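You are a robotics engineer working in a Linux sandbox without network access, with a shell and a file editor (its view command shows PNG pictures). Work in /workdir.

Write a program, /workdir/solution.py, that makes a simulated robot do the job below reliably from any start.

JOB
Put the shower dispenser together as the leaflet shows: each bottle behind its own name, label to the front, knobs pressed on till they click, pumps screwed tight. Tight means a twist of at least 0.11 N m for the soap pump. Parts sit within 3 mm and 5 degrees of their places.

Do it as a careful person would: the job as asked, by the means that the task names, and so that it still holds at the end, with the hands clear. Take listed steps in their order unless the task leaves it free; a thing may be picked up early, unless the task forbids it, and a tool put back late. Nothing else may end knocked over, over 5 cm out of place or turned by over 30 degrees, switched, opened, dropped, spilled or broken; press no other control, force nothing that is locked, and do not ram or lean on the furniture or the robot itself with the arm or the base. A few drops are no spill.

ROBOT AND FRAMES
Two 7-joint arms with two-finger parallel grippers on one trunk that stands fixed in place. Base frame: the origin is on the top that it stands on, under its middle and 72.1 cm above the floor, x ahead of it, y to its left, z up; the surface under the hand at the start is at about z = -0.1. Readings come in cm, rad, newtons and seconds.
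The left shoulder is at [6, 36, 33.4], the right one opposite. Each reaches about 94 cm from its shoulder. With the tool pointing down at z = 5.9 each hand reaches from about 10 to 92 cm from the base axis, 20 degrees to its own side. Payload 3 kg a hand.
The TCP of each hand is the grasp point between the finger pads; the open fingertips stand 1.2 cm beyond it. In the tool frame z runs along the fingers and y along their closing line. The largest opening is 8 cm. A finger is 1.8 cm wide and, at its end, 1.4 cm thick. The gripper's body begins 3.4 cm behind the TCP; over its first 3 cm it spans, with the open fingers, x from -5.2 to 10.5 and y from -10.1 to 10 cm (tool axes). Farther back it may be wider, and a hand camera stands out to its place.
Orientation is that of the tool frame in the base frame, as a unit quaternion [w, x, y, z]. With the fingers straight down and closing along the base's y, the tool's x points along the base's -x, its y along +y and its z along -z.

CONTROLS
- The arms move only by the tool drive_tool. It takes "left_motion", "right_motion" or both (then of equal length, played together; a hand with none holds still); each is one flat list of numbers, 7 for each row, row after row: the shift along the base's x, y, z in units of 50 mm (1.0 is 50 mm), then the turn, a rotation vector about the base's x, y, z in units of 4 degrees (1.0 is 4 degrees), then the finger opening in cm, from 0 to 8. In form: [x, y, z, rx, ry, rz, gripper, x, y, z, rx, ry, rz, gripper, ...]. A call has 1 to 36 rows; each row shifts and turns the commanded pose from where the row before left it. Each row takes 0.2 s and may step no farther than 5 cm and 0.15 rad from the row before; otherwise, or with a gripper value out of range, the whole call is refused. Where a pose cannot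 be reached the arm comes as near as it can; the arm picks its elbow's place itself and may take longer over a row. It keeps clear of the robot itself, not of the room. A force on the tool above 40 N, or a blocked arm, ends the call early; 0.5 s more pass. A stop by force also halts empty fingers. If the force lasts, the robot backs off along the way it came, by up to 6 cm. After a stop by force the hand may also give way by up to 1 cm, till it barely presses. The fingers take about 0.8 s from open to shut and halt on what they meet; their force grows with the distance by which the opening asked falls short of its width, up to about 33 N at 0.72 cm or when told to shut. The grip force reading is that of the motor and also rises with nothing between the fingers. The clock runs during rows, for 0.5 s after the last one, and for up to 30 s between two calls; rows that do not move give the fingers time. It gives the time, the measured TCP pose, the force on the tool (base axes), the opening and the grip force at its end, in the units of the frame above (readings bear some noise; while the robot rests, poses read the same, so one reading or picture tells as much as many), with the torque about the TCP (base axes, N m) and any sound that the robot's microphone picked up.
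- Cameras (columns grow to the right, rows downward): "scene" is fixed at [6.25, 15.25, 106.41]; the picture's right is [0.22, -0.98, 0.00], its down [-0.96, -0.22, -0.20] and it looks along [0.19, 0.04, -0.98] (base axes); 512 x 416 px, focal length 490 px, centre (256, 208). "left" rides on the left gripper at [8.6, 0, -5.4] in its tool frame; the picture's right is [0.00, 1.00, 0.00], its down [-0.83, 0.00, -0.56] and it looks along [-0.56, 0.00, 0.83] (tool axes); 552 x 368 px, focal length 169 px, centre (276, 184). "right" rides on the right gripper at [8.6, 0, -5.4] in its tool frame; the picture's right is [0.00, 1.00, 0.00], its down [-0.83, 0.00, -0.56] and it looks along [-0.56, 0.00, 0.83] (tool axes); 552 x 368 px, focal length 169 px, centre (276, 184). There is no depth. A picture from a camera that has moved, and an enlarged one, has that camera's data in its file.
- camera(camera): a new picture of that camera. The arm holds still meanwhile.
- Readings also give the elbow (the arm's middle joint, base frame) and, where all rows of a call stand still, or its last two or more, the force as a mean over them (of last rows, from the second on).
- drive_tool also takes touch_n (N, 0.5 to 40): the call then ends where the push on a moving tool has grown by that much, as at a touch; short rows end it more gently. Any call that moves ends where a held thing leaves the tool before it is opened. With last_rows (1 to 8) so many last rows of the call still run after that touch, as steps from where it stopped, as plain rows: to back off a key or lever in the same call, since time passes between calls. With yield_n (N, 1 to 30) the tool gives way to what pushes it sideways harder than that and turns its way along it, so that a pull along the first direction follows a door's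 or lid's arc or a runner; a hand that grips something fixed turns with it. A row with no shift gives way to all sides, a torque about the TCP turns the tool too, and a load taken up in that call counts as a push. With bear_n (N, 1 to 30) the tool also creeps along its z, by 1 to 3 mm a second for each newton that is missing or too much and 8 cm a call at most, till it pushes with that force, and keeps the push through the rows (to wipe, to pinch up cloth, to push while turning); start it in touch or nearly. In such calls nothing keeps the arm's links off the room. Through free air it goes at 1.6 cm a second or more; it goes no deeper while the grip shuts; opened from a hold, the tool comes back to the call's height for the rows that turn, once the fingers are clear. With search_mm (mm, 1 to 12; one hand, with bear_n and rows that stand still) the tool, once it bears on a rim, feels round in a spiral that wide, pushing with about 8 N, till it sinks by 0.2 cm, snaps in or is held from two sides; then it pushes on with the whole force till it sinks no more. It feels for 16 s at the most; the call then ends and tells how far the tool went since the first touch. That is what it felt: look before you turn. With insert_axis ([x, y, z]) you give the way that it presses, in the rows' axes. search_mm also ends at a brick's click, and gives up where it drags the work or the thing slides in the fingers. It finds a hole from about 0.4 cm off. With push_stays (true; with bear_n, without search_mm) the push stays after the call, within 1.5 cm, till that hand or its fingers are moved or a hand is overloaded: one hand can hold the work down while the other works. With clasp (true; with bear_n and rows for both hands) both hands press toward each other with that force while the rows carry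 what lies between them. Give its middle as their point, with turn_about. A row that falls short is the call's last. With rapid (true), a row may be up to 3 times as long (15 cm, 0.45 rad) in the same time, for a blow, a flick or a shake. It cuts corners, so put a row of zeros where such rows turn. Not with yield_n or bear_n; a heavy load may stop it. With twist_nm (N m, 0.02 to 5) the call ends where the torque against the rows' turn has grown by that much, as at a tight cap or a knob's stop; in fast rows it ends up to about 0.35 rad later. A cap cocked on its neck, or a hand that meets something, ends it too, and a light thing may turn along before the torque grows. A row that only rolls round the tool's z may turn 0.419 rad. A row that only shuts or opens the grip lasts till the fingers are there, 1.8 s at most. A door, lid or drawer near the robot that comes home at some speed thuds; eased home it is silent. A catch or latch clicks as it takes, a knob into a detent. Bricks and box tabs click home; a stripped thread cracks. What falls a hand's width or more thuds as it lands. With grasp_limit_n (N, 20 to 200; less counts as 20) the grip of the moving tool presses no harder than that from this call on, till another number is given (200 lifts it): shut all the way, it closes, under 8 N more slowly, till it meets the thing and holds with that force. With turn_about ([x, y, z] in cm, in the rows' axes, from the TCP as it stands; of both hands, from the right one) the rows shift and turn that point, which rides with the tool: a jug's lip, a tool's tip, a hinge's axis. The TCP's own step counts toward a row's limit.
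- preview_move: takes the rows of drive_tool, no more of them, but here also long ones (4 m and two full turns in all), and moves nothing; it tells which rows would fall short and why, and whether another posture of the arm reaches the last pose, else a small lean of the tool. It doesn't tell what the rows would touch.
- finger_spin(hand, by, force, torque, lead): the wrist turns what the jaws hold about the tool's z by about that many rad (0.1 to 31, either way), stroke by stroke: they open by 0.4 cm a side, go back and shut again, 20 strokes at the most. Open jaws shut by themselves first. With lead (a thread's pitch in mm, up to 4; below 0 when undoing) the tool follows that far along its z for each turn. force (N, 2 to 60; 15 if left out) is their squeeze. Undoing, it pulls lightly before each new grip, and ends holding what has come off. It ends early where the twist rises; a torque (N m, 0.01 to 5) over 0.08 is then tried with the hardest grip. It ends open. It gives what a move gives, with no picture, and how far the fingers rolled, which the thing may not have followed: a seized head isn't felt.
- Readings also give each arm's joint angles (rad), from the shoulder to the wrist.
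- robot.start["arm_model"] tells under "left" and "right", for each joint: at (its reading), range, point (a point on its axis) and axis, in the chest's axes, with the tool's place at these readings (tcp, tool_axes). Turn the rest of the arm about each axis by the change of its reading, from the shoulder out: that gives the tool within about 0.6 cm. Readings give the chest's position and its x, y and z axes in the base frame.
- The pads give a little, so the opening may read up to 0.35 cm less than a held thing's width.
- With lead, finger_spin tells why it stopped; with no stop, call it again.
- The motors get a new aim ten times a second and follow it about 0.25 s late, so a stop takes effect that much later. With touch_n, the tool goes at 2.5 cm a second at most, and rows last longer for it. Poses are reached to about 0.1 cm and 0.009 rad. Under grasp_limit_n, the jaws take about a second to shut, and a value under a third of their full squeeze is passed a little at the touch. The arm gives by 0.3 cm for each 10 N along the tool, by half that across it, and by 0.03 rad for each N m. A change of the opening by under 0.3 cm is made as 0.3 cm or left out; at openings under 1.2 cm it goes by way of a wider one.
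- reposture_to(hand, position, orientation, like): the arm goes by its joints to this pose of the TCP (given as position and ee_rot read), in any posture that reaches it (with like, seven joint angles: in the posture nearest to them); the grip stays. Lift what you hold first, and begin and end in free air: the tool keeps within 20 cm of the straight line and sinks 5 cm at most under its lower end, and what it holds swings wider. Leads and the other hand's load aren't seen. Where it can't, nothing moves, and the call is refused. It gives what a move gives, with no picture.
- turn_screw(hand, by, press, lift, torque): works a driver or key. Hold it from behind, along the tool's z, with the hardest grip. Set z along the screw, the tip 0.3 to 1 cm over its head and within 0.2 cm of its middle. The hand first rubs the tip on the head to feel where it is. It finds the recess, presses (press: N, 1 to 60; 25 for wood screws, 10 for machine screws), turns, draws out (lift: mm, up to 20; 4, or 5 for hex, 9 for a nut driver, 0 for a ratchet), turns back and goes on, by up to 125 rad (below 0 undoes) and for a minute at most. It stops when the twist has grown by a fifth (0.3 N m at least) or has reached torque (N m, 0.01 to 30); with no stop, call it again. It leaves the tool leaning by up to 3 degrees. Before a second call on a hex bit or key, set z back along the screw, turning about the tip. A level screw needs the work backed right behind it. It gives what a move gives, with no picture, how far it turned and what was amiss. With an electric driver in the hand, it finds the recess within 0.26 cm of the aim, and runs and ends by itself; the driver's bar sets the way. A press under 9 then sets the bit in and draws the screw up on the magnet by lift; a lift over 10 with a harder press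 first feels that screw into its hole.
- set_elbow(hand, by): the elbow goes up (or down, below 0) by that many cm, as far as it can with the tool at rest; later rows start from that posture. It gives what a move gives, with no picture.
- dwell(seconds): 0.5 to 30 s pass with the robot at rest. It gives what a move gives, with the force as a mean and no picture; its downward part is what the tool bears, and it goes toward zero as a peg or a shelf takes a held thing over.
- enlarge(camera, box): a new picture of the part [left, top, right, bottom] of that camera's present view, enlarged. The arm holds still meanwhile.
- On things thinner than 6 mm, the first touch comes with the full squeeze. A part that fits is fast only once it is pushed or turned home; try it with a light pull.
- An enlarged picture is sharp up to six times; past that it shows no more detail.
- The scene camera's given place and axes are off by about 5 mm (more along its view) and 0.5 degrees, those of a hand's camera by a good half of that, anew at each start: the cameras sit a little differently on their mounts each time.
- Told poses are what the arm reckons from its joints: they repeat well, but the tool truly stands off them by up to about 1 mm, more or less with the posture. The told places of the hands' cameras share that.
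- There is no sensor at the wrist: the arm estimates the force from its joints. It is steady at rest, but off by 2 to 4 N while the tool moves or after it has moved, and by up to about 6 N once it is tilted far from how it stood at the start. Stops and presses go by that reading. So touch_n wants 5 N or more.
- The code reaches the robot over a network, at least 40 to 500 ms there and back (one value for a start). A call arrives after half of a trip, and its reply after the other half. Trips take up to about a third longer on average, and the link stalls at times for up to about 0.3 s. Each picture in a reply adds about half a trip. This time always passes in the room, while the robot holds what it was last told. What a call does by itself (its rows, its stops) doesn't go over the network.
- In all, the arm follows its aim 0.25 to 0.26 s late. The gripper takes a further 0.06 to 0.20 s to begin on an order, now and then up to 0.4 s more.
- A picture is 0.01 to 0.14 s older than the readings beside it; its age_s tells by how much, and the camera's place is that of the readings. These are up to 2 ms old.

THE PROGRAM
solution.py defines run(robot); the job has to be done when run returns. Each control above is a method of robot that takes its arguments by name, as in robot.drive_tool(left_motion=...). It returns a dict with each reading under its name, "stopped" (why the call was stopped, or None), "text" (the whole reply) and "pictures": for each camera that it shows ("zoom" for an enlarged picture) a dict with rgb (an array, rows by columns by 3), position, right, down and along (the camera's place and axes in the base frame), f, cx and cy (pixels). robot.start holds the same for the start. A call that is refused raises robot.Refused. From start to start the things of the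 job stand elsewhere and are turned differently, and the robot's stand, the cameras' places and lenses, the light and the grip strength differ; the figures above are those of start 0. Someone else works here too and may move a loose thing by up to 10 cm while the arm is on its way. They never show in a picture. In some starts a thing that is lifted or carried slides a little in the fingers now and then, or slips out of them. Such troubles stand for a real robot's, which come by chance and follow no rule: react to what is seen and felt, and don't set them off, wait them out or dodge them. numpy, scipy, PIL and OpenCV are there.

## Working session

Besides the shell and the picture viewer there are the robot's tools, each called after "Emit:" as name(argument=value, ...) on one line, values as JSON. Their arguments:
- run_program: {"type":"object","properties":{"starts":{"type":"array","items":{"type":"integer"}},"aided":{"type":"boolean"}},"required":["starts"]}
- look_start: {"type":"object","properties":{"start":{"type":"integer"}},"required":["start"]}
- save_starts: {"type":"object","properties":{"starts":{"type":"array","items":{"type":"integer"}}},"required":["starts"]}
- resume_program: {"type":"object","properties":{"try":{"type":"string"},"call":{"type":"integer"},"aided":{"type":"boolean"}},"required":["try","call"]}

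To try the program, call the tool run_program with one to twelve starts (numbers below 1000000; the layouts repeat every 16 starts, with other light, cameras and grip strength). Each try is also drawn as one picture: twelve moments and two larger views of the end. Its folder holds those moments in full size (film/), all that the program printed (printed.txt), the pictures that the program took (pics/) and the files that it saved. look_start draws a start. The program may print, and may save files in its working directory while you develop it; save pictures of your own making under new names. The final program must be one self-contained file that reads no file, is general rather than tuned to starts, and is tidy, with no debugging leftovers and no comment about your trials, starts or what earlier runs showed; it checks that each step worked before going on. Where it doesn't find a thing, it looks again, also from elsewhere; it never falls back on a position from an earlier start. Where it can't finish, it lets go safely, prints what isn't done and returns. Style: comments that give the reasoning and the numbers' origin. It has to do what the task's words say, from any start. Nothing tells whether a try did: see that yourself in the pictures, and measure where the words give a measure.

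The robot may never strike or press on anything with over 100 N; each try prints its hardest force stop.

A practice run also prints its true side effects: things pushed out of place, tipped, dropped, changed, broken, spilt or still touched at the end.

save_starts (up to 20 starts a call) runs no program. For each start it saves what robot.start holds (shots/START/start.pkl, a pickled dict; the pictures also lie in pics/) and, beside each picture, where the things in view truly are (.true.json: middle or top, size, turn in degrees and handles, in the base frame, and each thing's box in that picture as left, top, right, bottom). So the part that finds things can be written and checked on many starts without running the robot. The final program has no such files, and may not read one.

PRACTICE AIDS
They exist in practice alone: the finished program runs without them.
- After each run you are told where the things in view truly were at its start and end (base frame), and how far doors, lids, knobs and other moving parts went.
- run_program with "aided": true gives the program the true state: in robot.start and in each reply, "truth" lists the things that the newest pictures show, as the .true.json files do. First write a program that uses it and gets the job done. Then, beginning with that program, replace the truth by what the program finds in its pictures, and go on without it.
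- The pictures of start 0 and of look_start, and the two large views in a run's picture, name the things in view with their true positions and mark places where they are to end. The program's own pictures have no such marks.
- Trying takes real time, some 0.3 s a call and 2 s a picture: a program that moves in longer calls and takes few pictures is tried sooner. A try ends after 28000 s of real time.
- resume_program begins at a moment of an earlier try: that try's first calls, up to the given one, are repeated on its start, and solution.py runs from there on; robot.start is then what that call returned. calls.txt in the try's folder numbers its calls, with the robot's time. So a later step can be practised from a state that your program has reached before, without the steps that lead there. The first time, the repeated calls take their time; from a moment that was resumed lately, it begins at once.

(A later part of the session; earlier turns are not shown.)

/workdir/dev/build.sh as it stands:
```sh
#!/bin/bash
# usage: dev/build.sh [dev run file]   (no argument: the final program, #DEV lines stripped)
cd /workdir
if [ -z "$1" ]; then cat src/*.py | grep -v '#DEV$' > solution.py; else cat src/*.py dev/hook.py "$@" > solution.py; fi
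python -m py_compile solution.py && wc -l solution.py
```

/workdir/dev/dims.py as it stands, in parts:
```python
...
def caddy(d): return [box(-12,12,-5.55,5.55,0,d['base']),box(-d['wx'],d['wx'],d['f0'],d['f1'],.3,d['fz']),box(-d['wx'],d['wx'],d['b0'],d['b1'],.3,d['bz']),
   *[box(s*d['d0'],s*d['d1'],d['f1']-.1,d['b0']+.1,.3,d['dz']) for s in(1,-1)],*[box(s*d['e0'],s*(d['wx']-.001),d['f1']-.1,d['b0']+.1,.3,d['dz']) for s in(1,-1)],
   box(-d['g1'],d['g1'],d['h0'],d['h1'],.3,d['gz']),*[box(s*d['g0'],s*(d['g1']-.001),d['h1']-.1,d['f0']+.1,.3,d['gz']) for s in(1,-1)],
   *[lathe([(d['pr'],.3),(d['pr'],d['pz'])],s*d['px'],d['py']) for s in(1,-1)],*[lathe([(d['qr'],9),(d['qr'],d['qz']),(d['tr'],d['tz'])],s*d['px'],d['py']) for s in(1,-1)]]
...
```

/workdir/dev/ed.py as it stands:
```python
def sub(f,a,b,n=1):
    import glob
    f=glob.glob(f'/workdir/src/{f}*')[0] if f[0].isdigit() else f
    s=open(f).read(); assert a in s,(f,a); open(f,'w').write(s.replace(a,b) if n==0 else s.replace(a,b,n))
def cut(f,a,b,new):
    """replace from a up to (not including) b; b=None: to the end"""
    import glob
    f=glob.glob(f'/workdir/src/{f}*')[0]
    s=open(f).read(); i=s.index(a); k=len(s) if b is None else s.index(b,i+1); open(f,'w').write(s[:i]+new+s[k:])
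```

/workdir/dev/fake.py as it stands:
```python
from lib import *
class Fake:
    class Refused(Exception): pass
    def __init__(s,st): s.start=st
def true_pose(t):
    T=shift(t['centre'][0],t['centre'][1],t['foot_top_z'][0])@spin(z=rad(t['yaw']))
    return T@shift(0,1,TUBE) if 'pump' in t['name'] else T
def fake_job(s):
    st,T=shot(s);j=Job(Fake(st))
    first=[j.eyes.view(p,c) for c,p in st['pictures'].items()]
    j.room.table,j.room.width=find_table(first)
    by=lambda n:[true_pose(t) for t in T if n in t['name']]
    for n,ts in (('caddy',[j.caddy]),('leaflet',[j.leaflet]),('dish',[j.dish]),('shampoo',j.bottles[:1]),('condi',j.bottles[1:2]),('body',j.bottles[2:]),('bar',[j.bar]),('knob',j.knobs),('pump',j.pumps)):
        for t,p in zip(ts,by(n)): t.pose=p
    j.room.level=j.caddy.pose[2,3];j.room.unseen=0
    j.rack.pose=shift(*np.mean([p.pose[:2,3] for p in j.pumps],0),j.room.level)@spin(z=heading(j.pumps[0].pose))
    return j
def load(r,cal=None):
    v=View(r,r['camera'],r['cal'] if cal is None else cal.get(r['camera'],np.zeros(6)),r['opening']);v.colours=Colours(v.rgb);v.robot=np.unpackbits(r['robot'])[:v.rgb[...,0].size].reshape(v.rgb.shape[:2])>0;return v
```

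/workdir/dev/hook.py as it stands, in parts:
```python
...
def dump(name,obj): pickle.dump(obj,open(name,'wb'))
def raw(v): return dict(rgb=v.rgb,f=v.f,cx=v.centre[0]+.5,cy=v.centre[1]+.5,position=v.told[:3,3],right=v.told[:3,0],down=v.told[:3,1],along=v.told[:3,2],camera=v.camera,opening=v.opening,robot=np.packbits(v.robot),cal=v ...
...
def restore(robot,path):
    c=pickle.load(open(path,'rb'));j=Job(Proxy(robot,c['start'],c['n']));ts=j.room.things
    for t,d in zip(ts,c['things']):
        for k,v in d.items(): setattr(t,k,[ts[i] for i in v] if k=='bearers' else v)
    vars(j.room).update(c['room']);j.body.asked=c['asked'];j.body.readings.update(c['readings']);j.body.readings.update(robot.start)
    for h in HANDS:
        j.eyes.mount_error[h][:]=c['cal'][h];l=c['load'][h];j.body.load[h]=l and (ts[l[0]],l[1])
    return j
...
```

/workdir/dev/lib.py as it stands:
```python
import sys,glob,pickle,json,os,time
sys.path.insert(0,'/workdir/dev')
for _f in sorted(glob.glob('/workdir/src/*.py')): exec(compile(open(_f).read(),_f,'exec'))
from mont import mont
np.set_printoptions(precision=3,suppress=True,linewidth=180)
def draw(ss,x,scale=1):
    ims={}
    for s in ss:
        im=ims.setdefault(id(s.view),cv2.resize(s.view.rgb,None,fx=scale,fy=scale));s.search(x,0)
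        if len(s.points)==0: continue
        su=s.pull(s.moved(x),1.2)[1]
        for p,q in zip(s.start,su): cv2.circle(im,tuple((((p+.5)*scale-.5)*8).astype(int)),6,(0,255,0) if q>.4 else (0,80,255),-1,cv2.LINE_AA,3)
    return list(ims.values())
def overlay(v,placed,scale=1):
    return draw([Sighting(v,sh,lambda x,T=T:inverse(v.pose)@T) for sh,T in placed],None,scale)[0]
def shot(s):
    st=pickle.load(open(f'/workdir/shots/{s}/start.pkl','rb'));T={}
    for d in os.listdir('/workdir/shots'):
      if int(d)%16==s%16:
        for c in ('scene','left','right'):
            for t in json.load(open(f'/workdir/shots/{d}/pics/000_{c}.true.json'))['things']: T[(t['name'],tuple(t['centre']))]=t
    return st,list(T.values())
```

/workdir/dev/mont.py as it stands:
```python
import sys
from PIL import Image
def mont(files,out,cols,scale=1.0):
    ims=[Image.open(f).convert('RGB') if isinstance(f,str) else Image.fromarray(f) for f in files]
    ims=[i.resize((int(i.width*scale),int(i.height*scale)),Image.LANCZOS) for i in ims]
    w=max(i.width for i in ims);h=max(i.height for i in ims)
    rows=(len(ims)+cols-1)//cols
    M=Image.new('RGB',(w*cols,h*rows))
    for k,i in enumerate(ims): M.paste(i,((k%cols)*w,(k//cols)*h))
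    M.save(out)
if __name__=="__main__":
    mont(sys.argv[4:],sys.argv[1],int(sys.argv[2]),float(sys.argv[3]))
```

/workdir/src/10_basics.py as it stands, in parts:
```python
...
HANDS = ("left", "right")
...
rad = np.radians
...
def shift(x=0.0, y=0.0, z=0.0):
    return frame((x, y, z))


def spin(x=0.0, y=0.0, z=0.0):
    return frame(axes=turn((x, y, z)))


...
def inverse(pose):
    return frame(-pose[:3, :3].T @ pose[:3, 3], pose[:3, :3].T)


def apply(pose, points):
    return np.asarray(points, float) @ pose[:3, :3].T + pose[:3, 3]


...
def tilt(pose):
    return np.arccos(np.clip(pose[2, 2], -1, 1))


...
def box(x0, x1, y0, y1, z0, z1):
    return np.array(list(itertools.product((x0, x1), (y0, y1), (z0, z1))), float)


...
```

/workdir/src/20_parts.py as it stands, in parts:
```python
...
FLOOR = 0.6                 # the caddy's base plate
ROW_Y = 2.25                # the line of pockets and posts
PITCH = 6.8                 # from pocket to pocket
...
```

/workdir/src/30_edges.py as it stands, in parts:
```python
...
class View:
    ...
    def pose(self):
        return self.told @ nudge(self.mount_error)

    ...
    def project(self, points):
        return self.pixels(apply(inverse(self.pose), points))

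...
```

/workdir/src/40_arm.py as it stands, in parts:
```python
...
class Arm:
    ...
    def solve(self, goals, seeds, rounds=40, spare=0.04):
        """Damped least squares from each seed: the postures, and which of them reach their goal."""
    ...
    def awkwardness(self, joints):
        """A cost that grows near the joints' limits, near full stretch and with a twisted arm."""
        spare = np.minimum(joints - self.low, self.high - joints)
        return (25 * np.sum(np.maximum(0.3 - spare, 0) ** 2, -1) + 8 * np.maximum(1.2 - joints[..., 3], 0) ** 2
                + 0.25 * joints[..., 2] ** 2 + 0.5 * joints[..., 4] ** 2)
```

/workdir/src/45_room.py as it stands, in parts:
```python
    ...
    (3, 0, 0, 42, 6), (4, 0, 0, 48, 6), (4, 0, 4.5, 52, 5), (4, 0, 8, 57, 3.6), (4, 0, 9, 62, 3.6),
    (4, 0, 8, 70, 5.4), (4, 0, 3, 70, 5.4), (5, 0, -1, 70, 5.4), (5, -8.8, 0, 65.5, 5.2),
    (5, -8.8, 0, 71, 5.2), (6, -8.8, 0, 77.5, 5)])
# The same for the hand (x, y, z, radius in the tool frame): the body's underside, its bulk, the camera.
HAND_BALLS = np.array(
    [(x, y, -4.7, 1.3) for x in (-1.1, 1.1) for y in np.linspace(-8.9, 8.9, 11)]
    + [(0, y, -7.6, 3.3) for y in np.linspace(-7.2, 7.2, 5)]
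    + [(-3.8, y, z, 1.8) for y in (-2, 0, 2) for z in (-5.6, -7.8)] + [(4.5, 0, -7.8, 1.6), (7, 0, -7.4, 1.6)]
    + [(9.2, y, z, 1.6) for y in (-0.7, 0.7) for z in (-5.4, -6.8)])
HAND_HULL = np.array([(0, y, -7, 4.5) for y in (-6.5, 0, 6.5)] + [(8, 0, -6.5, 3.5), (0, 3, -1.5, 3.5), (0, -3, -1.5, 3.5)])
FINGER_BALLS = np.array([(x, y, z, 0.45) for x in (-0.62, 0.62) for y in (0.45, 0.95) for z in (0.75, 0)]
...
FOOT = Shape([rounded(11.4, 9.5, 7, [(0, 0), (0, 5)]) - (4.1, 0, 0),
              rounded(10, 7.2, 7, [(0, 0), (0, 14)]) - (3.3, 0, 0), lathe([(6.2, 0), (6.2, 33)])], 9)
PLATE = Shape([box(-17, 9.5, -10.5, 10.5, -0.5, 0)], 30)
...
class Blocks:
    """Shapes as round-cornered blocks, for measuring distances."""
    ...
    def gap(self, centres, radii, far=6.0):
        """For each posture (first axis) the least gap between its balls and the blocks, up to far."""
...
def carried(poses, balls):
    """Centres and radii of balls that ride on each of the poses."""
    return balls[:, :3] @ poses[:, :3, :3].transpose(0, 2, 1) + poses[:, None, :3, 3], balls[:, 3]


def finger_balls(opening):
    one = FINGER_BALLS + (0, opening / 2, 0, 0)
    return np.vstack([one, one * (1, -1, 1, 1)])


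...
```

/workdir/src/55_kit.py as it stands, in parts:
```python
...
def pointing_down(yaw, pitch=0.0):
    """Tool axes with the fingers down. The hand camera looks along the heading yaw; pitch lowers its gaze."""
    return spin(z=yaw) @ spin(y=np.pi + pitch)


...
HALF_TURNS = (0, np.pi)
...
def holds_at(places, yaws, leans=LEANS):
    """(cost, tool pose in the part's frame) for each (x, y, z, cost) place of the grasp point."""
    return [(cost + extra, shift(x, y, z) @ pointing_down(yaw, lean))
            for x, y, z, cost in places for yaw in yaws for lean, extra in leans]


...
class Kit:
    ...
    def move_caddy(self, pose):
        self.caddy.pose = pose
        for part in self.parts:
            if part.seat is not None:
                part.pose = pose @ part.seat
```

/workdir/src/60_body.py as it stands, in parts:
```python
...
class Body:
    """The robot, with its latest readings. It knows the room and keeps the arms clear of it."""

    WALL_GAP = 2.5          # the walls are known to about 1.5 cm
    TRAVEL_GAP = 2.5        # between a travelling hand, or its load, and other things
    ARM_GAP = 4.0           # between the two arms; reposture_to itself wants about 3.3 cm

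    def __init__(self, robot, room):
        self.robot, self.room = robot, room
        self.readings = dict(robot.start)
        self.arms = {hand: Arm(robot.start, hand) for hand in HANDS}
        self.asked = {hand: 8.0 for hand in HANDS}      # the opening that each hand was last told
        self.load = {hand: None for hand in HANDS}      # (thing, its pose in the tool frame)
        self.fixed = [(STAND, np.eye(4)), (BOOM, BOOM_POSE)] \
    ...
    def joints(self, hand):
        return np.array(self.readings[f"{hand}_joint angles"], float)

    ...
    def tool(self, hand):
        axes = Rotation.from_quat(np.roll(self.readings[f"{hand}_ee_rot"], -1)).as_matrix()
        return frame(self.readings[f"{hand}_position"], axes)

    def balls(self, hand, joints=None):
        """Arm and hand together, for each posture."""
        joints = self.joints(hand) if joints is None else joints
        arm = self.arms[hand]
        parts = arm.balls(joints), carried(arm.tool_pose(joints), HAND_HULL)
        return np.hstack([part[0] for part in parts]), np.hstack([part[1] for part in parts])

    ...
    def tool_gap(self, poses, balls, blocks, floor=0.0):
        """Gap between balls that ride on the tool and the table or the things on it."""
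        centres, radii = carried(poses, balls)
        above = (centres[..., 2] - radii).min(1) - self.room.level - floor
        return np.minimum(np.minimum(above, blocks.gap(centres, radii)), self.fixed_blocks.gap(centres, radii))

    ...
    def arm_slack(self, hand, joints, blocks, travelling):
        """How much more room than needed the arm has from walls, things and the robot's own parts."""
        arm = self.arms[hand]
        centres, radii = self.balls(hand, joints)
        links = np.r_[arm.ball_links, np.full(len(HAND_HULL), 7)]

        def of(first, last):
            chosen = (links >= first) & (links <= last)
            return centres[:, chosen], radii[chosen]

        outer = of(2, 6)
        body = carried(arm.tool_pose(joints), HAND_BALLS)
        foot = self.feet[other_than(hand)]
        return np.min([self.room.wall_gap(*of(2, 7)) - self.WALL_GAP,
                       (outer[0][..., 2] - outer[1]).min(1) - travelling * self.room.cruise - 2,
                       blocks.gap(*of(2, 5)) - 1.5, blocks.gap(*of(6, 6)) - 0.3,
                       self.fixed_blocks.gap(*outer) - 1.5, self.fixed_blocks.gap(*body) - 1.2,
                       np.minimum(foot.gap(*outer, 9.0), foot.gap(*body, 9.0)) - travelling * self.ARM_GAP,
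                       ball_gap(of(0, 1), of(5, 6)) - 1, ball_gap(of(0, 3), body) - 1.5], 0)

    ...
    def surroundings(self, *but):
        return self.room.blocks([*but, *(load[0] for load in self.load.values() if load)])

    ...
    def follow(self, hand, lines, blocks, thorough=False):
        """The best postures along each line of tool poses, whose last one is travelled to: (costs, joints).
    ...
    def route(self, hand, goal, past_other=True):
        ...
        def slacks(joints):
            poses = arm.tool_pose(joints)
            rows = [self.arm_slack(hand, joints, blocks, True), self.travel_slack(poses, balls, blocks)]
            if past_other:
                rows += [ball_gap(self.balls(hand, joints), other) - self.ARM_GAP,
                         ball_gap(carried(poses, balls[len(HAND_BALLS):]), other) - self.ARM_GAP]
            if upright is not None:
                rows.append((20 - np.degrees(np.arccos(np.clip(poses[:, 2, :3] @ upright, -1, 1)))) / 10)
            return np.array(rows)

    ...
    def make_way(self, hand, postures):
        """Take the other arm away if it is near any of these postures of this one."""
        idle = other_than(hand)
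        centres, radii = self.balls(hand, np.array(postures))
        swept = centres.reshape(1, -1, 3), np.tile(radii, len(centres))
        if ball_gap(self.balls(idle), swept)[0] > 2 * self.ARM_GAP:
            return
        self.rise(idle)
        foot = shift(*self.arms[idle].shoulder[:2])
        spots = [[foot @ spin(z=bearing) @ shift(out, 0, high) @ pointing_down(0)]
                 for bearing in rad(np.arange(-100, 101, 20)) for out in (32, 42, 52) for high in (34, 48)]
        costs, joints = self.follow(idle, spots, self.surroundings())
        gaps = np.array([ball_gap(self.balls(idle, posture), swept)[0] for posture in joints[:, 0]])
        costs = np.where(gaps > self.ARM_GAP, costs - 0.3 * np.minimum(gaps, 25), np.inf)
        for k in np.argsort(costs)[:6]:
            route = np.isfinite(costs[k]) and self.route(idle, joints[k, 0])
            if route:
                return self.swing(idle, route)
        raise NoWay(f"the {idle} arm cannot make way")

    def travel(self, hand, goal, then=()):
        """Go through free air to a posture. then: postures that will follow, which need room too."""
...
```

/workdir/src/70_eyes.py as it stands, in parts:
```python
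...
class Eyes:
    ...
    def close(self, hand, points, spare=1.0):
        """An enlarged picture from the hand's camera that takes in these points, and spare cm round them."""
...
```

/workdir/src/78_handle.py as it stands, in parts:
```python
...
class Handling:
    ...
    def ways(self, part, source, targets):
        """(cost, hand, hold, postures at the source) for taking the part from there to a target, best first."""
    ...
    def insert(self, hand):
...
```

Emit:
resume_program(try="015_start2", call=37)

```text
start 2: the program ran to its end; ended at 62 s after 4 calls; force stops 0; side effects: none; picture: runs/016_start2/film.png
truly, at the start (base frame, cm): dispenser caddy middle [40.7, -19.9, 5.7], turned -82.0 degrees; drip dish middle [29.3, -40.5, 0.4], turned -75.0 degrees; shampoo bottle middle [23.4, 5.8, 5.6], turned -66.0 degrees; conditioner bottle middle [26.1, 17.1, 5.6], turned -66.0 degrees; body wash bottle middle [15.9, -12.8, 5.6], turned -105.0 degrees; locking bar middle [39.6, 8.2, 1.0], turned -84.0 degrees; lock knob middle [38.3, -38.4, 0.7], turned -95.0 degrees; lock knob middle [39.3, -51.8, 0.7], turned -117.0 degrees; soap pump middle [44.9, -41.6, 6.9], turned -84.0 degrees; soap pump middle [45.7, -48.5, 6.9], turned -84.0 degrees; soap pump middle [46.4, -55.5, 6.9], turned -84.0 degrees; leaflet middle [59.2, -25.0, 12.9], turned -84.0 degrees
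truly, at the end (base frame, cm): dispenser caddy middle [40.7, -19.9, 5.7], turned -82.0 degrees; drip dish middle [29.3, -40.5, 0.4], turned -75.0 degrees; shampoo bottle middle [23.4, 5.8, 5.6], turned -66.0 degrees; body wash bottle middle [15.9, -12.8, 5.6], turned -105.0 degrees; locking bar middle [39.6, 8.2, 1.0], turned -84.0 degrees; lock knob middle [38.3, -38.4, 0.7], turned -95.0 degrees; lock knob middle [39.3, -51.8, 0.7], turned -117.0 degrees; soap pump middle [44.9, -41.6, 6.9], turned -84.0 degrees; soap pump middle [45.7, -48.5, 6.9], turned -84.0 degrees; soap pump middle [46.4, -55.5, 6.9], turned -84.0 degrees; leaflet middle [59.2, -25.0, 12.9], turned -84.0 degrees
[ 0.36 -0.13 -0.01  1.84 -0.01  1.43  0.01]
no 1 [30.16 -36.74 16.58 yaw 104.9 tilt 179.9] hand [7.91] arm [7.35] other 7.0 (np.int64(21), np.int64(3))
ok 0.95 [33.19 -35.04 18.70 yaw 107.7 tilt 179.9] hand [10.87] arm [10.33] other 8.4 (np.int64(22), np.int64(28))
ok 0.98 [31.39 -36.09 17.43 yaw 106.0 tilt 179.9] hand [9.09] arm [8.54] other 8.2 (np.int64(21), np.int64(3))
no 1.01 [29.53 -37.06 16.15 yaw 104.4 tilt 179.9] hand [7.32] arm [6.76] other 6.3 (np.int64(21), np.int64(3))
```

```bash
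cd /workdir && python - <<'EOF'
import sys;sys.path.insert(0,'dev')
from ed import *
sub('60',"ARM_GAP = 4.0           # between the two arms; reposture_to itself wants about 3.3 cm","ARM_GAP = 9.0           # between the two arms; reposture_to itself wants about 8 cm")
sub('60',"np.minimum(foot.gap(*outer, 9.0), foot.gap(*body, 9.0)) - travelling * self.ARM_GAP,","foot.gap(*outer, 13.0) - travelling * self.ARM_GAP, foot.gap(*body, 8.0) - travelling * 4,")
sub('60',"swept)[0] > 2 * self.ARM_GAP:","swept)[0] > self.ARM_GAP + 0.5:")
sub('60',"other) - self.ARM_GAP]","other) - 4]")
sub('60',"np.where(gaps > self.ARM_GAP,","np.where(gaps > self.ARM_GAP - 1,")
sub('45',"(6.2, 0), (6.2, 33)","(6.2, 0), (6.2, 37)")
EOF
cat > dev/t3.py <<'EOF'
from fake import *
for s in map(int,sys.argv[1:]):
    j=fake_job(s);b=j.body;t0=time.time();out=[];k=j.kit
    for i,t in enumerate(k.bottles): t.seats=[shift((i-1)*PITCH,ROW_Y,FLOOR)]
    for t in k.parts:
        if t.pose is not None:
            w=j.handling.ways(t,t.pose,[k.caddy.pose@x for x in t.seats])
            out.append(f"{t.name[:4]} {len(w)} "+(f"{w[0][1][0]}{w[0][0]:.1f}/{180-np.degrees(tilt(w[0][2])):.0f}" if w else '---'))
        t.seat=t.seats[0];k.move_caddy(k.caddy.pose)
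    print(s,' | '.join(out),round(time.time()-t0,1))
EOF
sed -i 's/j\.\(caddy\|leaflet\|dish\|bottles\|bar\|knobs\|pumps\|rack\)/j.kit.\1/g' dev/fake.py
sed -i "s|^from mont import mont|exec(open('/workdir/dev/hook.py').read())\nfrom mont import mont|" dev/lib.py
python dev/t3.py $(seq 0 15)
```

```text
0 drip 35 r1.2/0 | sham 38 l1.2/17 | cond 14 l4.4/17 | body 19 l2.1/34 | lock 4 l0.7/0 | knob 81 l0.9/0 | knob 0 --- | pump 30 l0.5/0 | pump 39 l0.6/0 | pump 58 l0.4/0 13.0
1 drip 69 r0.8/0 | sham 12 l3.0/34 | cond 52 l1.1/0 | body 23 l2.3/34 | lock 4 l0.8/0 | knob 0 --- | knob 15 r1.7/17 | pump 37 r1.3/17 | pump 40 r0.6/0 | pump 55 l0.2/0 12.6
2 drip 17 l2.1/0 | sham 93 r0.2/0 | cond 79 r0.1/0 | body 49 l0.3/0 | lock 8 r0.2/0 | knob 3 l3.5/17 | knob 1 r3.5/17 | pump 22 r0.3/0 | pump 20 r0.6/0 | pump 29 r0.5/0 12.1
3 drip 7 r4.2/17 | sham 69 r1.1/17 | cond 80 r0.4/0 | body 53 r0.7/0 | lock 7 l0.3/0 | knob 3 r3.8/0 | knob 7 r2.3/0 | pump 15 r0.3/0 | pump 20 r0.8/0 | pump 29 r1.0/0 12.2
4 drip 0 --- | sham 101 r0.2/0 | cond 82 r0.2/0 | body 87 l0.4/0 | lock 8 r0.3/0 | knob 13 l1.3/17 | knob 0 --- | pump 20 r0.9/0 | pump 19 r1.0/0 | pump 29 r0.6/0 12.3
5 drip 0 --- | sham 68 l0.6/0 | cond 77 l1.4/17 | body 55 l0.1/0 | lock 0 --- | knob 0 --- | knob 0 --- | pump 21 r1.9/17 | pump 18 r2.2/17 | pump 29 r1.6/17 10.5
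6 drip 2 l6.9/17 | sham 71 r0.2/0 | cond 94 r0.2/0 | body 92 l0.3/0 | lock 7 r0.2/0 | knob 0 --- | knob 0 --- | pump 27 r0.8/0 | pump 22 r1.0/0 | pump 29 r1.2/0 11.9
7 drip 0 --- | sham 96 r0.9/0 | cond 46 r1.4/17 | body 45 l0.6/0 | lock 8 l0.3/0 | knob 0 --- | knob 0 --- | pump 15 r2.1/17 | pump 18 r2.3/17 | pump 29 r1.9/17 10.7
8 drip 12 l4.3/0 | sham 77 r0.4/0 | cond 95 r0.2/0 | body 88 l0.1/0 | lock 8 r0.3/0 | knob 6 l1.6/17 | knob 1 r4.3/0 | pump 28 r0.6/0 | pump 22 r0.7/0 | pump 29 r0.5/0 13.3
9 drip 16 l2.9/17 | sham 20 r2.2/17 | cond 7 l3.7/34 | body 21 l1.1/17 | lock 3 r1.7/0 | knob 0 --- | knob 19 r1.4/0 | pump 38 l0.2/0 | pump 30 l1.2/17 | pump 33 r1.0/17 10.7
10 drip 0 --- | sham 93 r0.2/0 | cond 96 r0.2/0 | body 75 l0.4/0 | lock 7 l0.2/0 | knob 0 --- | knob 0 --- | pump 25 r1.3/17 | pump 19 r1.3/17 | pump 29 r0.8/0 11.6
11 drip 2 l5.1/17 | sham 102 l0.1/0 | cond 93 l0.1/0 | body 90 l0.1/0 | lock 8 l0.3/0 | knob 15 l2.7/17 | knob 7 r3.8/17 | pump 23 r0.6/0 | pump 20 r0.8/0 | pump 29 r1.2/17 13.7
12 drip 0 --- | sham 99 r0.3/0 | cond 93 r0.3/0 | body 94 r0.5/0 | lock 7 r0.3/0 | knob 21 l0.1/0 | knob 4 r3.4/34 | pump 29 r0.4/0 | pump 22 r0.5/0 | pump 29 r0.7/0 13.4
13 drip 0 --- | sham 101 r0.6/0 | cond 72 r1.4/17 | body 79 l0.1/0 | lock 8 l0.3/0 | knob 0 --- | knob 8 l1.8/0 | pump 21 r0.9/0 | pump 20 r1.4/17 | pump 29 r1.4/17 12.2
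14 drip 2 r5.9/17 | sham 43 r1.1/17 | cond 86 r1.1/17 | body 51 l0.5/0 | lock 7 l0.3/0 | knob 2 l3.1/17 | knob 0 --- | pump 27 r0.8/0 | pump 23 r1.3/17 | pump 29 r1.4/17 11.4
15 drip 0 --- | sham 41 r0.9/0 | cond 75 r0.2/0 | body 55 l0.2/0 | lock 8 l0.2/0 | knob 3 r3.1/0 | knob 0 --- | pump 25 r0.3/0 | pump 20 r0.7/0 | pump 29 r0.3/0 9.9
```

```bash
cd /workdir && cat > dev/t5.py <<'EOF'
from fake import *
j=fake_job(7);b=j.body;a=b.arms['right'];rng=np.random.default_rng(0);E=Blocks([])
for r,z in ((23.2,1.5),(23.2,12),(18,2),(18,12)):
    T=shift(6,-36,z)@spin(z=rad(-25))@shift(r)@pointing_down(np.pi)
    q,ok=a.solve(T,rng.uniform(a.low,a.high,(1500,7)),rounds=80);q=q[ok]
    sl=b.arm_slack('right',q,E,False);q=q[sl>0];sl=sl[sl>0]
    sp=np.minimum(q-a.low,a.high-q)[:,:6].min(1)
    _,i=np.unique(np.round(q[:,[0,2,4]]/1.2),axis=0,return_index=True)
    print(r,z,len(q))
    for k in sorted(i,key=lambda k:a.awkwardness(q[k]))[:9]: print('  ',q[k].round(2),'spare',sp[k].round(2),'slack',sl[k].round(1),'awk',a.awkwardness(q[k]).round(1),'elbow',a.balls(q[k])[0][0,10].round())
EOF
python dev/t5.py; R=runs/005_start2/pics; python dev/mont.py tmp/m.png 3 0.7 $R/127_zoom.png $R/132_zoom.png $R/136_zoom.png; ls runs/007_start7/pics/*png runs/006_start2/pics/*png | wc -l
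```

```text
23.2 1.5 493
   [-0.69  0.34 -0.06  2.79 -2.17 -0.02 -1.28] spare 0.25 slack 4.5 awk 2.4 elbow [ 21. -46.  60.]
   [-1.64  0.42  0.72  2.9  -1.87  0.29 -1.78] spare 0.13 slack 2.1 awk 2.6 elbow [ 12. -54.  60.]
   [-2.12  0.73  1.05  2.95 -1.88  0.65 -1.97] spare 0.09 slack 0.3 awk 3.1 elbow [  1. -60.  55.]
   [ 1.07  0.57 -0.95  2.93  1.86  0.48  1.89] spare 0.11 slack 4.5 awk 3.2 elbow [ 22. -19.  57.]
   [ 1.32 -0.5  -2.28  2.92 -1.86  0.39 -1.84] spare 0.12 slack 1.5 awk 3.8 elbow [  9. -56.  59.]
   [-2.38 -0.42  2.42  2.9   1.87  0.29  1.78] spare 0.13 slack 4.5 awk 3.9 elbow [ 23. -25.  59.]
   [-0.41  0.39  0.08  2.66  2.82 -0.1   0.42] spare 0.04 slack 4.5 awk 5.7 elbow [ 25. -41.  60.]
   [-0.46  0.39 -0.09  2.66 -2.82 -0.1  -0.42] spare 0.04 slack 4.5 awk 5.7 elbow [ 24. -44.  60.]
   [-1.75 -0.9   2.04  2.96  1.91  0.83  2.04] spare 0.07 slack 4.3 awk 5.8 elbow [17. -9. 49.]
23.2 12 231
   [-1.86  0.39  1.66  2.8   2.3  -0.54  1.02] spare 0.04 slack 3.7 awk 5.1 elbow [ 11. -47.  64.]
   [ 0.89  0.15 -1.44  2.72 -2.78 -0.42 -0.45] spare 0.08 slack 3.9 awk 6.1 elbow [ 17. -35.  64.]
   [-1.76  0.15  1.44  2.72  2.78 -0.42  0.45] spare 0.08 slack 3.9 awk 6.2 elbow [ 14. -41.  65.]
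   [-2.26 -0.15  1.7   2.72 -2.78 -0.42 -0.45] spare 0.08 slack 3.9 awk 6.3 elbow [ 17. -35.  64.]
   [ 1.4  -0.14 -1.72  2.72  2.81 -0.42  0.42] spare 0.05 slack 4.0 awk 6.7 elbow [ 14. -41.  65.]
18 2 507
   [-1.04  0.29  0.22  2.92 -2.33  0.08 -1.2 ] spare 0.12 slack 3.6 awk 3.6 elbow [ 17. -48.  62.]
   [ 0.66  0.32 -0.58  2.98  2.14  0.21  1.53] spare 0.05 slack 1.1 awk 3.9 elbow [ 22. -27.  61.]
   [-1.64  0.34  0.66  2.99 -2.11  0.25 -1.59] spare 0.04 slack 0.0 awk 4.0 elbow [ 11. -52.  61.]
   [ 0.79  0.35 -0.68  3.    2.11  0.25  1.59] spare 0.04 slack 0.6 awk 4.0 elbow [ 21. -26.  61.]
   [-2.35 -0.35  2.47  3.    2.11  0.25  1.6 ] spare 0.04 slack 0.6 awk 5.4 elbow [ 21. -26.  61.]
   [ 1.52 -0.34 -2.5   2.99 -2.12  0.24 -1.57] spare 0.04 slack 0.2 awk 5.4 elbow [ 12. -52.  61.]
   [-0.58  0.31 -0.01  2.82 -2.82 -0.01 -0.47] spare 0.04 slack 3.6 awk 5.8 elbow [ 22. -44.  61.]
   [-0.3   0.31  0.01  2.82  2.82 -0.01  0.47] spare 0.04 slack 3.6 awk 5.9 elbow [ 23. -39.  61.]
   [ 1.84 -0.3  -2.74  2.95 -2.22  0.15 -1.39] spare 0.08 slack 2.3 awk 6.3 elbow [ 15. -50.  62.]
18 12 136
   [-1.42 -0.15  0.85  2.88 -2.82 -0.38 -0.44] spare 0.04 slack 0.4 awk 6.7 elbow [ 13. -34.  65.]
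   [ 0.55 -0.15 -0.85  2.88  2.82 -0.38  0.44] spare 0.04 slack 0.4 awk 6.7 elbow [ 10. -39.  66.]
   [-2.57  0.16  2.28  2.88  2.81 -0.38  0.46] spare 0.05 slack 0.3 awk 7.6 elbow [ 10. -39.  66.]
   [ 1.71  0.16 -2.28  2.88 -2.81 -0.38 -0.45] spare 0.05 slack 0.3 awk 7.6 elbow [ 13. -34.  65.]
25
```

View /workdir/tmp/m.png

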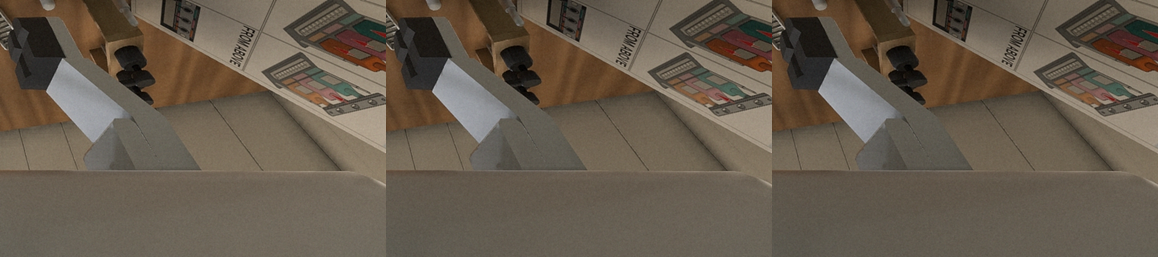

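```bash
cd /workdir && cat > dev/r2.py <<'EOF'
def run(robot):
    j=restore(robot,'/workdir/runs/015_start2/ck_a.pkl')
    b=j.body;out=[]
    def go(h,Ts):
        c,q=b.follow(h,[[T] for T in Ts],b.surroundings(),True);print(c);k=c.argmin();assert np.isfinite(c[k]);b.travel(h,q[k,0])
    go('right',[shift(35,-38,28)@pointing_down(np.pi)])
    go('left',[shift(35,y,38)@pointing_down(-np.pi/2,p) for y in (-5,0) for p in (-.9,-.7)])
    for yaw in (180,135,90,45,0,-45,-90):
        try: go('right',[shift(37,-38,28)@pointing_down(rad(yaw))])
        except AssertionError: continue
        T=b.tool('right');v=j.eyes.close('left',apply(T,box(-8,8,-8,8,-22,0)),0);out.append((raw(v),b.tool('right'),b.joints('right')))
    dump('hand.pkl',out)
EOF
dev/build.sh dev/r2.py
cat > dev/t6.py <<'EOF'
from fake import *
j=fake_job(2);a=j.body.arms['right'];ims=[]
for r,T,q in pickle.load(open(sorted(glob.glob('runs/*/hand.pkl'))[-1],'rb')):
    v=load(r);im=v.rgb.copy()
    for (c,rr),col in ((carried(T[None],HAND_BALLS),(255,0,0)),(a.balls(q),(0,0,255))):
        for p,x in zip(c[0],rr):
            d=apply(inverse(v.pose),p);cv2.circle(im,tuple(int(u) for u in v.project(p)),int(x*v.f/d[2]),col,1,cv2.LINE_AA)
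    ims.append(cv2.addWeighted(im,.4,v.rgb,.6,0))
mont(ims[:6],'tmp/m.png',3,.9)
EOF
```

```text
1643 solution.py
```

Emit:
resume_program(try="015_start2", call=37)

```text
start 2: the program ran to its end; ended at 89 s after 23 calls; force stops 0; side effects: none; picture: runs/017_start2/film.png
truly, at the start (base frame, cm): dispenser caddy middle [40.7, -19.9, 5.7], turned -82.0 degrees; drip dish middle [29.3, -40.5, 0.4], turned -75.0 degrees; shampoo bottle middle [23.4, 5.8, 5.6], turned -66.0 degrees; conditioner bottle middle [26.1, 17.1, 5.6], turned -66.0 degrees; body wash bottle middle [15.9, -12.8, 5.6], turned -105.0 degrees; locking bar middle [39.6, 8.2, 1.0], turned -84.0 degrees; lock knob middle [38.3, -38.4, 0.7], turned -95.0 degrees; lock knob middle [39.3, -51.8, 0.7], turned -117.0 degrees; soap pump middle [44.9, -41.6, 6.9], turned -84.0 degrees; soap pump middle [45.7, -48.5, 6.9], turned -84.0 degrees; soap pump middle [46.4, -55.5, 6.9], turned -84.0 degrees; leaflet middle [59.2, -25.0, 12.9], turned -84.0 degrees
truly, at the end (base frame, cm): dispenser caddy middle [40.7, -19.9, 5.7], turned -82.0 degrees; drip dish middle [29.3, -40.5, 0.4], turned -75.0 degrees; shampoo bottle middle [23.4, 5.8, 5.6], turned -66.0 degrees; conditioner bottle middle [26.1, 17.1, 5.6], turned -66.0 degrees; body wash bottle middle [15.9, -12.8, 5.6], turned -105.0 degrees; locking bar middle [39.6, 8.2, 1.0], turned -84.0 degrees; lock knob middle [38.3, -38.4, 0.7], turned -95.0 degrees; lock knob middle [39.3, -51.8, 0.7], turned -117.0 degrees; soap pump middle [44.9, -41.6, 6.9], turned -84.0 degrees; soap pump middle [45.7, -48.5, 6.9], turned -84.0 degrees; soap pump middle [46.4, -55.5, 6.9], turned -84.0 degrees; leaflet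 middle [59.2, -25.0, 12.9], turned -84.0 degrees
[1.03]
[1.29 0.89 1.38 0.91]
[0.43]
[0.43]
[0.45]
[0.46]
[0.46]
[0.47]
[0.45]
```

```bash
cd /workdir && python dev/t6.py
```

```text
(no output)
```

View /workdir/tmp/m.png

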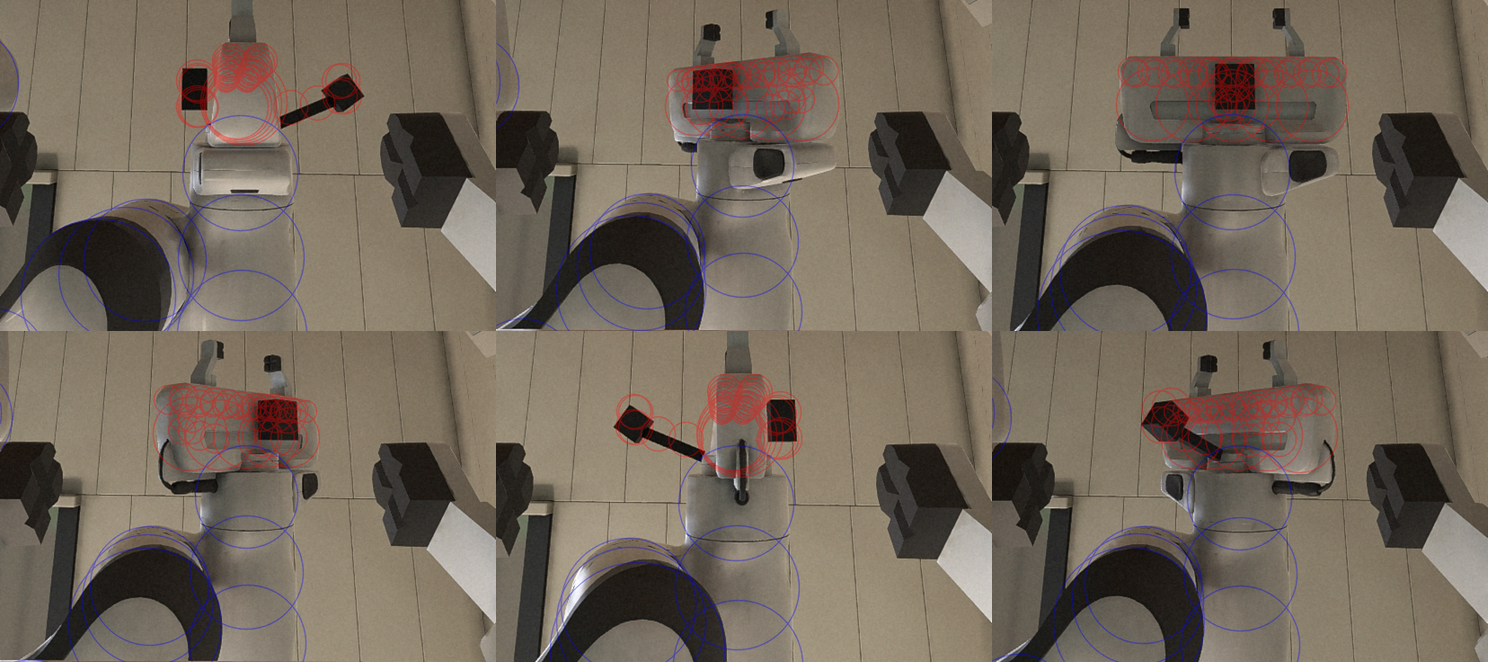

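```bash
cd /workdir && python - <<'EOF'
import sys;sys.path.insert(0,'dev')
from ed import *
sub('45',"(5, -8.8, 0, 65.5, 5.2),\n    (5, -8.8, 0, 71, 5.2), (6, -8.8, 0, 77.5, 5)])","(5, -8.8, 0, 65.5, 5.2),\n    (5, -8.8, 0, 71, 4.9), (6, -8.8, 0, 75.8, 4.6)])")
cut('45','# The same for the hand','HAND_HULL','''# The same for the hand (x, y, z, radius in the tool frame): the body's underside, its bulk, the plug on
# its back, the camera with its strut, and the wrist's rim with its side grip and cable.
HAND_BALLS = np.array(
    [(x, y, -4.7, 1.3) for x in (-1, 1) for y in np.linspace(-8.9, 8.9, 11)]
    + [(0, y, z, 2.4) for y in np.linspace(-7.9, 7.9, 7) for z in (-6.5, -8.9)]
    + [(-4.1, y, z, 1.2) for y in (-0.8, 0.8) for z in (-5.3, -6.4, -7.5)]
    + [(9.3, y, -6.3, 1.7) for y in (-0.5, 0.5)] + [(6.6, 0, -7.7, 1.3), (4, 0, -9, 1.4)]
    + [(3 * np.cos(a), 3 * np.sin(a), -12.2, 1.6) for a in rad(np.arange(0, 360, 36))]
    + [(x, -6.8, -12.7, 2.1) for x in (-1.7, 1.7)] + [(0, 8.5, -11.5, 2)])
''')
sub('45',"(0, 3, -1.5, 3.5), (0, -3, -1.5, 3.5)])","(0, -5, -12, 4.5)]\n                     + [(0, y, -1.5, 3.5) for y in (-3, 3)])")
EOF
cat > dev/t5.py <<'EOF'
from fake import *
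for s in map(int,sys.argv[1:]):
    j=fake_job(s);b=j.body;k=j.kit
    for t in [k.dish,*k.knobs]:
        if t.pose is None: continue
        L=[(0,0)]+[(sg*p,p*3) for p in (.15,.3,.45,.6,.8,1.0) for sg in (1,-1)]
        holds=holds_at([(x,y,1.95,abs(x)/7) for x in (0,3.5,-3.5,7,-7) for y in (1.85,-1.85)],HALF_TURNS,L) if t is k.dish else holds_at([(0,0,1.5,0)],rad(np.arange(0,360,15)),L)
        bl=b.surroundings(t,k.dish);out=[]
        ok=[(c,g) for c,g in holds if b.tool_gap(np.array([shift(z=u)@t.pose@g for u in (0,2.5)]),HAND_BALLS,bl).min()>.5 and b.tool_gap((t.pose@g)[None],finger_balls(t.width+1.4),bl)[0]>0]
        for h in HANDS:
            old=b.arm_slack;b.arm_slack=lambda h,q,bl,tr:old(h,q,bl,False)
            c,q=b.follow(h,[[shift(z=u)@t.pose@g for u in (0,2.5)] for _,g in ok],bl,True);del b.arm_slack
            if np.isfinite(c).any():
                i=(c+[x for x,_ in ok]).argmin();T=t.pose@ok[i][1]
                out.append(f"{h[0]} n{np.isfinite(c).sum()} c{c[i]:.1f} x{ok[i][1][0,3]:.0f} up{(-T[:2,2]).round(2)} q{q[i,0,:6].round(1)}")
            else: out.append(h[0]+' none')
        print(s,t.name[:4],len(ok),' | '.join(out))
EOF
python dev/t5.py 0 1 2 3 4 5 6 7 10 11 12 13 14 15
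```

```text
0 drip 129 l n100 c0.6 x4 up[-0.  0.] q[ 1.2  0.3 -0.   2.8 -0.  -0. ] | r n108 c0.3 x0 up[ 0. -0.] q[ 1.3  0.5 -0.   2.5  0.   0.2]
0 knob 216 l n206 c0.4 x0 up[-0.  0.] q[ 1.   0.4 -0.   2.8 -0.4 -0. ] | r n206 c0.1 x0 up[-0.  0.] q[1.2 0.5 0.  2.5 0.  0.2]
0 knob 8 l n8 c0.3 x0 up[-0.29  0.04] q[ 1.4  0.6 -0.4  2.5  0.1 -0.1] | r n8 c0.2 x0 up[-0.27 -0.11] q[ 1.2  0.6 -0.2  2.6  0.2 -0.2]
1 drip 171 l n168 c0.5 x4 up[-0.  0.] q[ 0.9  0.3  0.   2.8 -0.5  0. ] | r n168 c0.1 x0 up[ 0. -0.] q[ 1.2  0.5  0.   2.4 -0.   0.2]
1 knob 3 l n2 c2.8 x0 up[-0.71  0.11] q[ 0.9  0.4  0.   2.6 -2.3  0.7] | r n3 c0.4 x0 up[-0.56  0.45] q[ 1.7  0.8 -0.6  2.1 -0.5  0.8]
1 knob 56 l n55 c0.4 x0 up[-0.  0.] q[ 0.9  0.4  0.   2.7 -0.1  0.1] | r n56 c0.3 x0 up[-0.  0.] q[ 1.1  0.5 -0.   2.4 -0.   0.2]
2 drip 154 l n84 c0.2 x-4 up[-0.  0.] q[ 1.2  1.1 -0.   1.1 -0.   0.9] | r n152 c2.4 x0 up[-0.  0.] q[ 0.5  0.3 -0.3  2.8  1.8  0.1]
2 knob 24 l n9 c0.6 x0 up[-0.28  0.1 ] q[ 1.3  1.3 -0.2  1.  -0.1  0.7] | r n23 c1.1 x0 up[-0.06  0.14] q[ 0.3  0.4 -0.2  2.9  0.5 -0.2]
2 knob 17 l none | r n16 c0.4 x0 up[-0.14 -0.05] q[-0.8  0.4  0.2  2.8 -0.3 -0.1]
3 drip 160 l n3 c3.2 x-7 up[-0.08  0.13] q[ 1.2  1.3  0.4  0.9 -0.5  0.9] | r n135 c0.3 x0 up[ 0.31 -0.47] q[-0.7  0.3 -0.   2.8  0.3  0.7]
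3 knob 49 l n4 c1.2 x0 up[-0.39  0.6 ] q[ 1.4  1.5 -0.4  0.9 -0.1  0.1] | r n46 c1.4 x0 up[-0. -0.] q[ 0.   0.4 -0.1  2.8  1.5  0. ]
3 knob 41 l none | r n39 c0.4 x0 up[-0.  0.] q[-0.6  0.3  0.   2.8  0.3 -0. ]
4 drip 113 l n6 c1.7 x0 up[-0.09  0.28] q[ 1.3  1.2  0.1  1.  -0.2  0.6] | r n90 c0.5 x0 up[ 0.21 -0.69] q[-0.6  0.3 -0.1  2.8  0.6  0.8]
4 knob 150 l n105 c0.2 x0 up[0. 0.] q[ 1.3  0.9  0.   1.6 -0.   0.7] | r n103 c0.3 x0 up[0.65 0.3 ] q[ 0.4  0.3  0.   2.8 -0.1  0.8]
4 knob 40 l n2 c1.3 x0 up[-0.34  0.63] q[ 1.4  1.4 -0.3  1.  -0.1  0. ] | r n31 c2.3 x0 up[-0.  0.] q[-1.   0.5  0.8  2.9  1.4 -0.3]
5 drip 101 l none | r n94 c0.5 x4 up[-0.05 -0.43] q[-1.   0.2 -0.   2.8  0.6  0.5]
5 knob 7 l n3 c1.0 x0 up[-0.43  0.05] q[ 1.5  1.2 -0.3  1.1 -0.3  0.7] | r n2 c6.9 x0 up[-0.43 -0.06] q[ 0.2  0.2 -0.3  2.9  2.8  0.5]
5 knob 7 l n3 c0.9 x0 up[-0.43  0.05] q[ 1.5  1.2 -0.3  1.1 -0.2  0.7] | r n2 c6.9 x0 up[-0.43 -0.06] q[ 0.2  0.2 -0.2  2.9  2.8  0.5]
6 drip 101 l n28 c0.6 x0 up[-0.06  0.14] q[ 1.3  1.2 -0.   1.  -0.   0.8] | r n84 c0.7 x0 up[ 0.27 -0.67] q[-0.6  0.3 -0.1  2.8  0.6  0.8]
6 knob 5 l n4 c0.1 x0 up[-0.29 -0.03] q[ 1.4  1.1 -0.2  1.3 -0.2  0.7] | r n5 c3.5 x0 up[-0.28 -0.1 ] q[ 1.3  0.5 -0.9  2.8  2.4  0.5]
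6 knob 17 l n5 c0.2 x0 up[-0.37  0.23] q[ 1.4  1.2 -0.2  1.1 -0.2  0.5] | r n14 c3.0 x0 up[-0.15 -0.03] q[ 1.2  0.6 -0.9  2.8  2.1  0.5]
7 drip 77 l none | r n59 c0.7 x4 up[-0.05 -0.72] q[-1.   0.3 -0.1  2.8  0.6  0.8]
7 knob 7 l n1 c3.1 x0 up[-0.28  0.09] q[ 1.4  1.4 -0.1  0.6 -0.2  1. ] | r n5 c4.2 x0 up[-0.29 -0.07] q[ 0.1  0.3 -0.3  2.9  2.5  0.3]
7 knob 55 l none | r n47 c2.8 x0 up[-0.  0.] q[-0.   0.3 -0.3  2.8  1.9  0.1]
10 drip 38 l none | r n29 c0.6 x7 up[-0.14 -0.7 ] q[-1.1  0.3 -0.1  2.8  0.6  0.8]
10 knob 18 l n14 c0.1 x0 up[-0.11  0.28] q[ 1.2  1.1 -0.   1.4 -0.   0.4] | r n12 c2.5 x0 up[-0.11  0.28] q[ 1.4  0.7 -0.7  2.8  2.   0.1]
10 knob 28 l n3 c1.7 x0 up[-0.33  0.28] q[ 1.4  1.3 -0.2  0.9 -0.2  0.6] | r n21 c2.9 x0 up[-0. -0.] q[ 0.   0.3 -0.1  2.8  2.   0. ]
11 drip 51 l n42 c0.1 x-7 up[0. 0.] q[ 1.3  0.8  0.   1.8 -0.   0.6] | r n41 c1.0 x-4 up[0.25 0.67] q[ 0.5  0.3  0.1  2.9 -0.6  0.8]
11 knob 139 l n76 c0.2 x0 up[-0.05  0.14] q[ 1.3  1.2 -0.   1.1 -0.   0.7] | r n116 c2.7 x0 up[-0. -0.] q[-0.6  0.4  0.1  2.8 -2.2  0. ]
11 knob 184 l n3 c2.9 x0 up[-0.15  0.55] q[ 1.4  1.4 -0.2  0.8  0.2  0.3] | r n166 c1.0 x0 up[ 0.11 -0.42] q[-0.5  0.3 -0.   2.9  0.7  0.5]
12 drip 43 l n14 c0.4 x7 up[-0.  0.] q[ 1.3  1.2 -0.   1.1 -0.   0.9] | r n31 c1.4 x4 up[ 0.38 -0.61] q[-0.2  0.3 -0.1  2.9  0.8  0.8]
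12 knob 148 l n122 c0.1 x0 up[-0.  0.] q[ 1.2  1.  -0.   1.4 -0.   0.8] | r n135 c0.7 x0 up[0.42 0.1 ] q[ 0.2  0.3 -0.   2.9 -0.1  0.5]
12 knob 202 l n20 c1.9 x0 up[-0.07  0.29] q[ 1.3  1.3  0.2  0.8 -0.3  0.7] | r n167 c0.1 x0 up[ 0.49 -0.52] q[-0.8  0.4  0.1  2.7  0.1  0.8]
13 drip 144 l n9 c1.4 x-7 up[0.07 0.29] q[1.3 1.3 0.1 1.  0.1 0.7] | r n132 c2.6 x0 up[-0. -0.] q[-1.1  0.3  0.   2.8 -2.2  0. ]
13 knob 35 l n30 c0.1 x0 up[-0. -0.] q[ 1.2  1.1  0.   1.1 -0.   0.9] | r n28 c2.0 x0 up[-0.  0.] q[ 0.6  0.4 -0.2  2.8  1.8  0.1]
13 knob 115 l n63 c0.1 x0 up[-0.04  0.14] q[1.3 1.1 0.  1.1 0.  0.7] | r n102 c2.6 x0 up[ 0. -0.] q[-0.6  0.4  0.1  2.8 -2.1  0. ]
14 drip 147 l n13 c1.1 x0 up[-0.11  0.28] q[ 1.3  1.3 -0.   0.9 -0.   0.7] | r n132 c0.3 x4 up[ 0.2  -0.53] q[-0.6  0.3  0.   2.8  0.5  0.6]
14 knob 48 l n35 c0.1 x0 up[-0.  0.] q[ 1.2  1.   0.   1.4 -0.   0.8] | r n38 c2.3 x0 up[-0. -0.] q[ 0.5  0.4 -0.   2.8  2.   0. ]
14 knob 29 l none | r n27 c1.4 x0 up[-0. -0.] q[-0.4  0.4  0.2  2.8  0.8 -0.1]
15 drip 112 l n49 c1.9 x0 up[-0.01  0.15] q[1.3 1.1 0.  1.1 0.  0.7] | r n106 c0.9 x4 up[ 0.03 -0.72] q[-0.5  0.3 -0.1  2.8  0.9  0.8]
15 knob 43 l n8 c0.8 x0 up[-0.41  0.39] q[ 1.4  1.3 -0.3  1.  -0.2  0.4] | r n41 c1.1 x0 up[-0.  0.] q[-0.2  0.4  0.2  2.8  0.9 -0.1]
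15 knob 17 l none | r n16 c0.4 x0 up[-0.15  0.02] q[-0.6  0.4  0.1  2.8 -0.1 -0.2]
```

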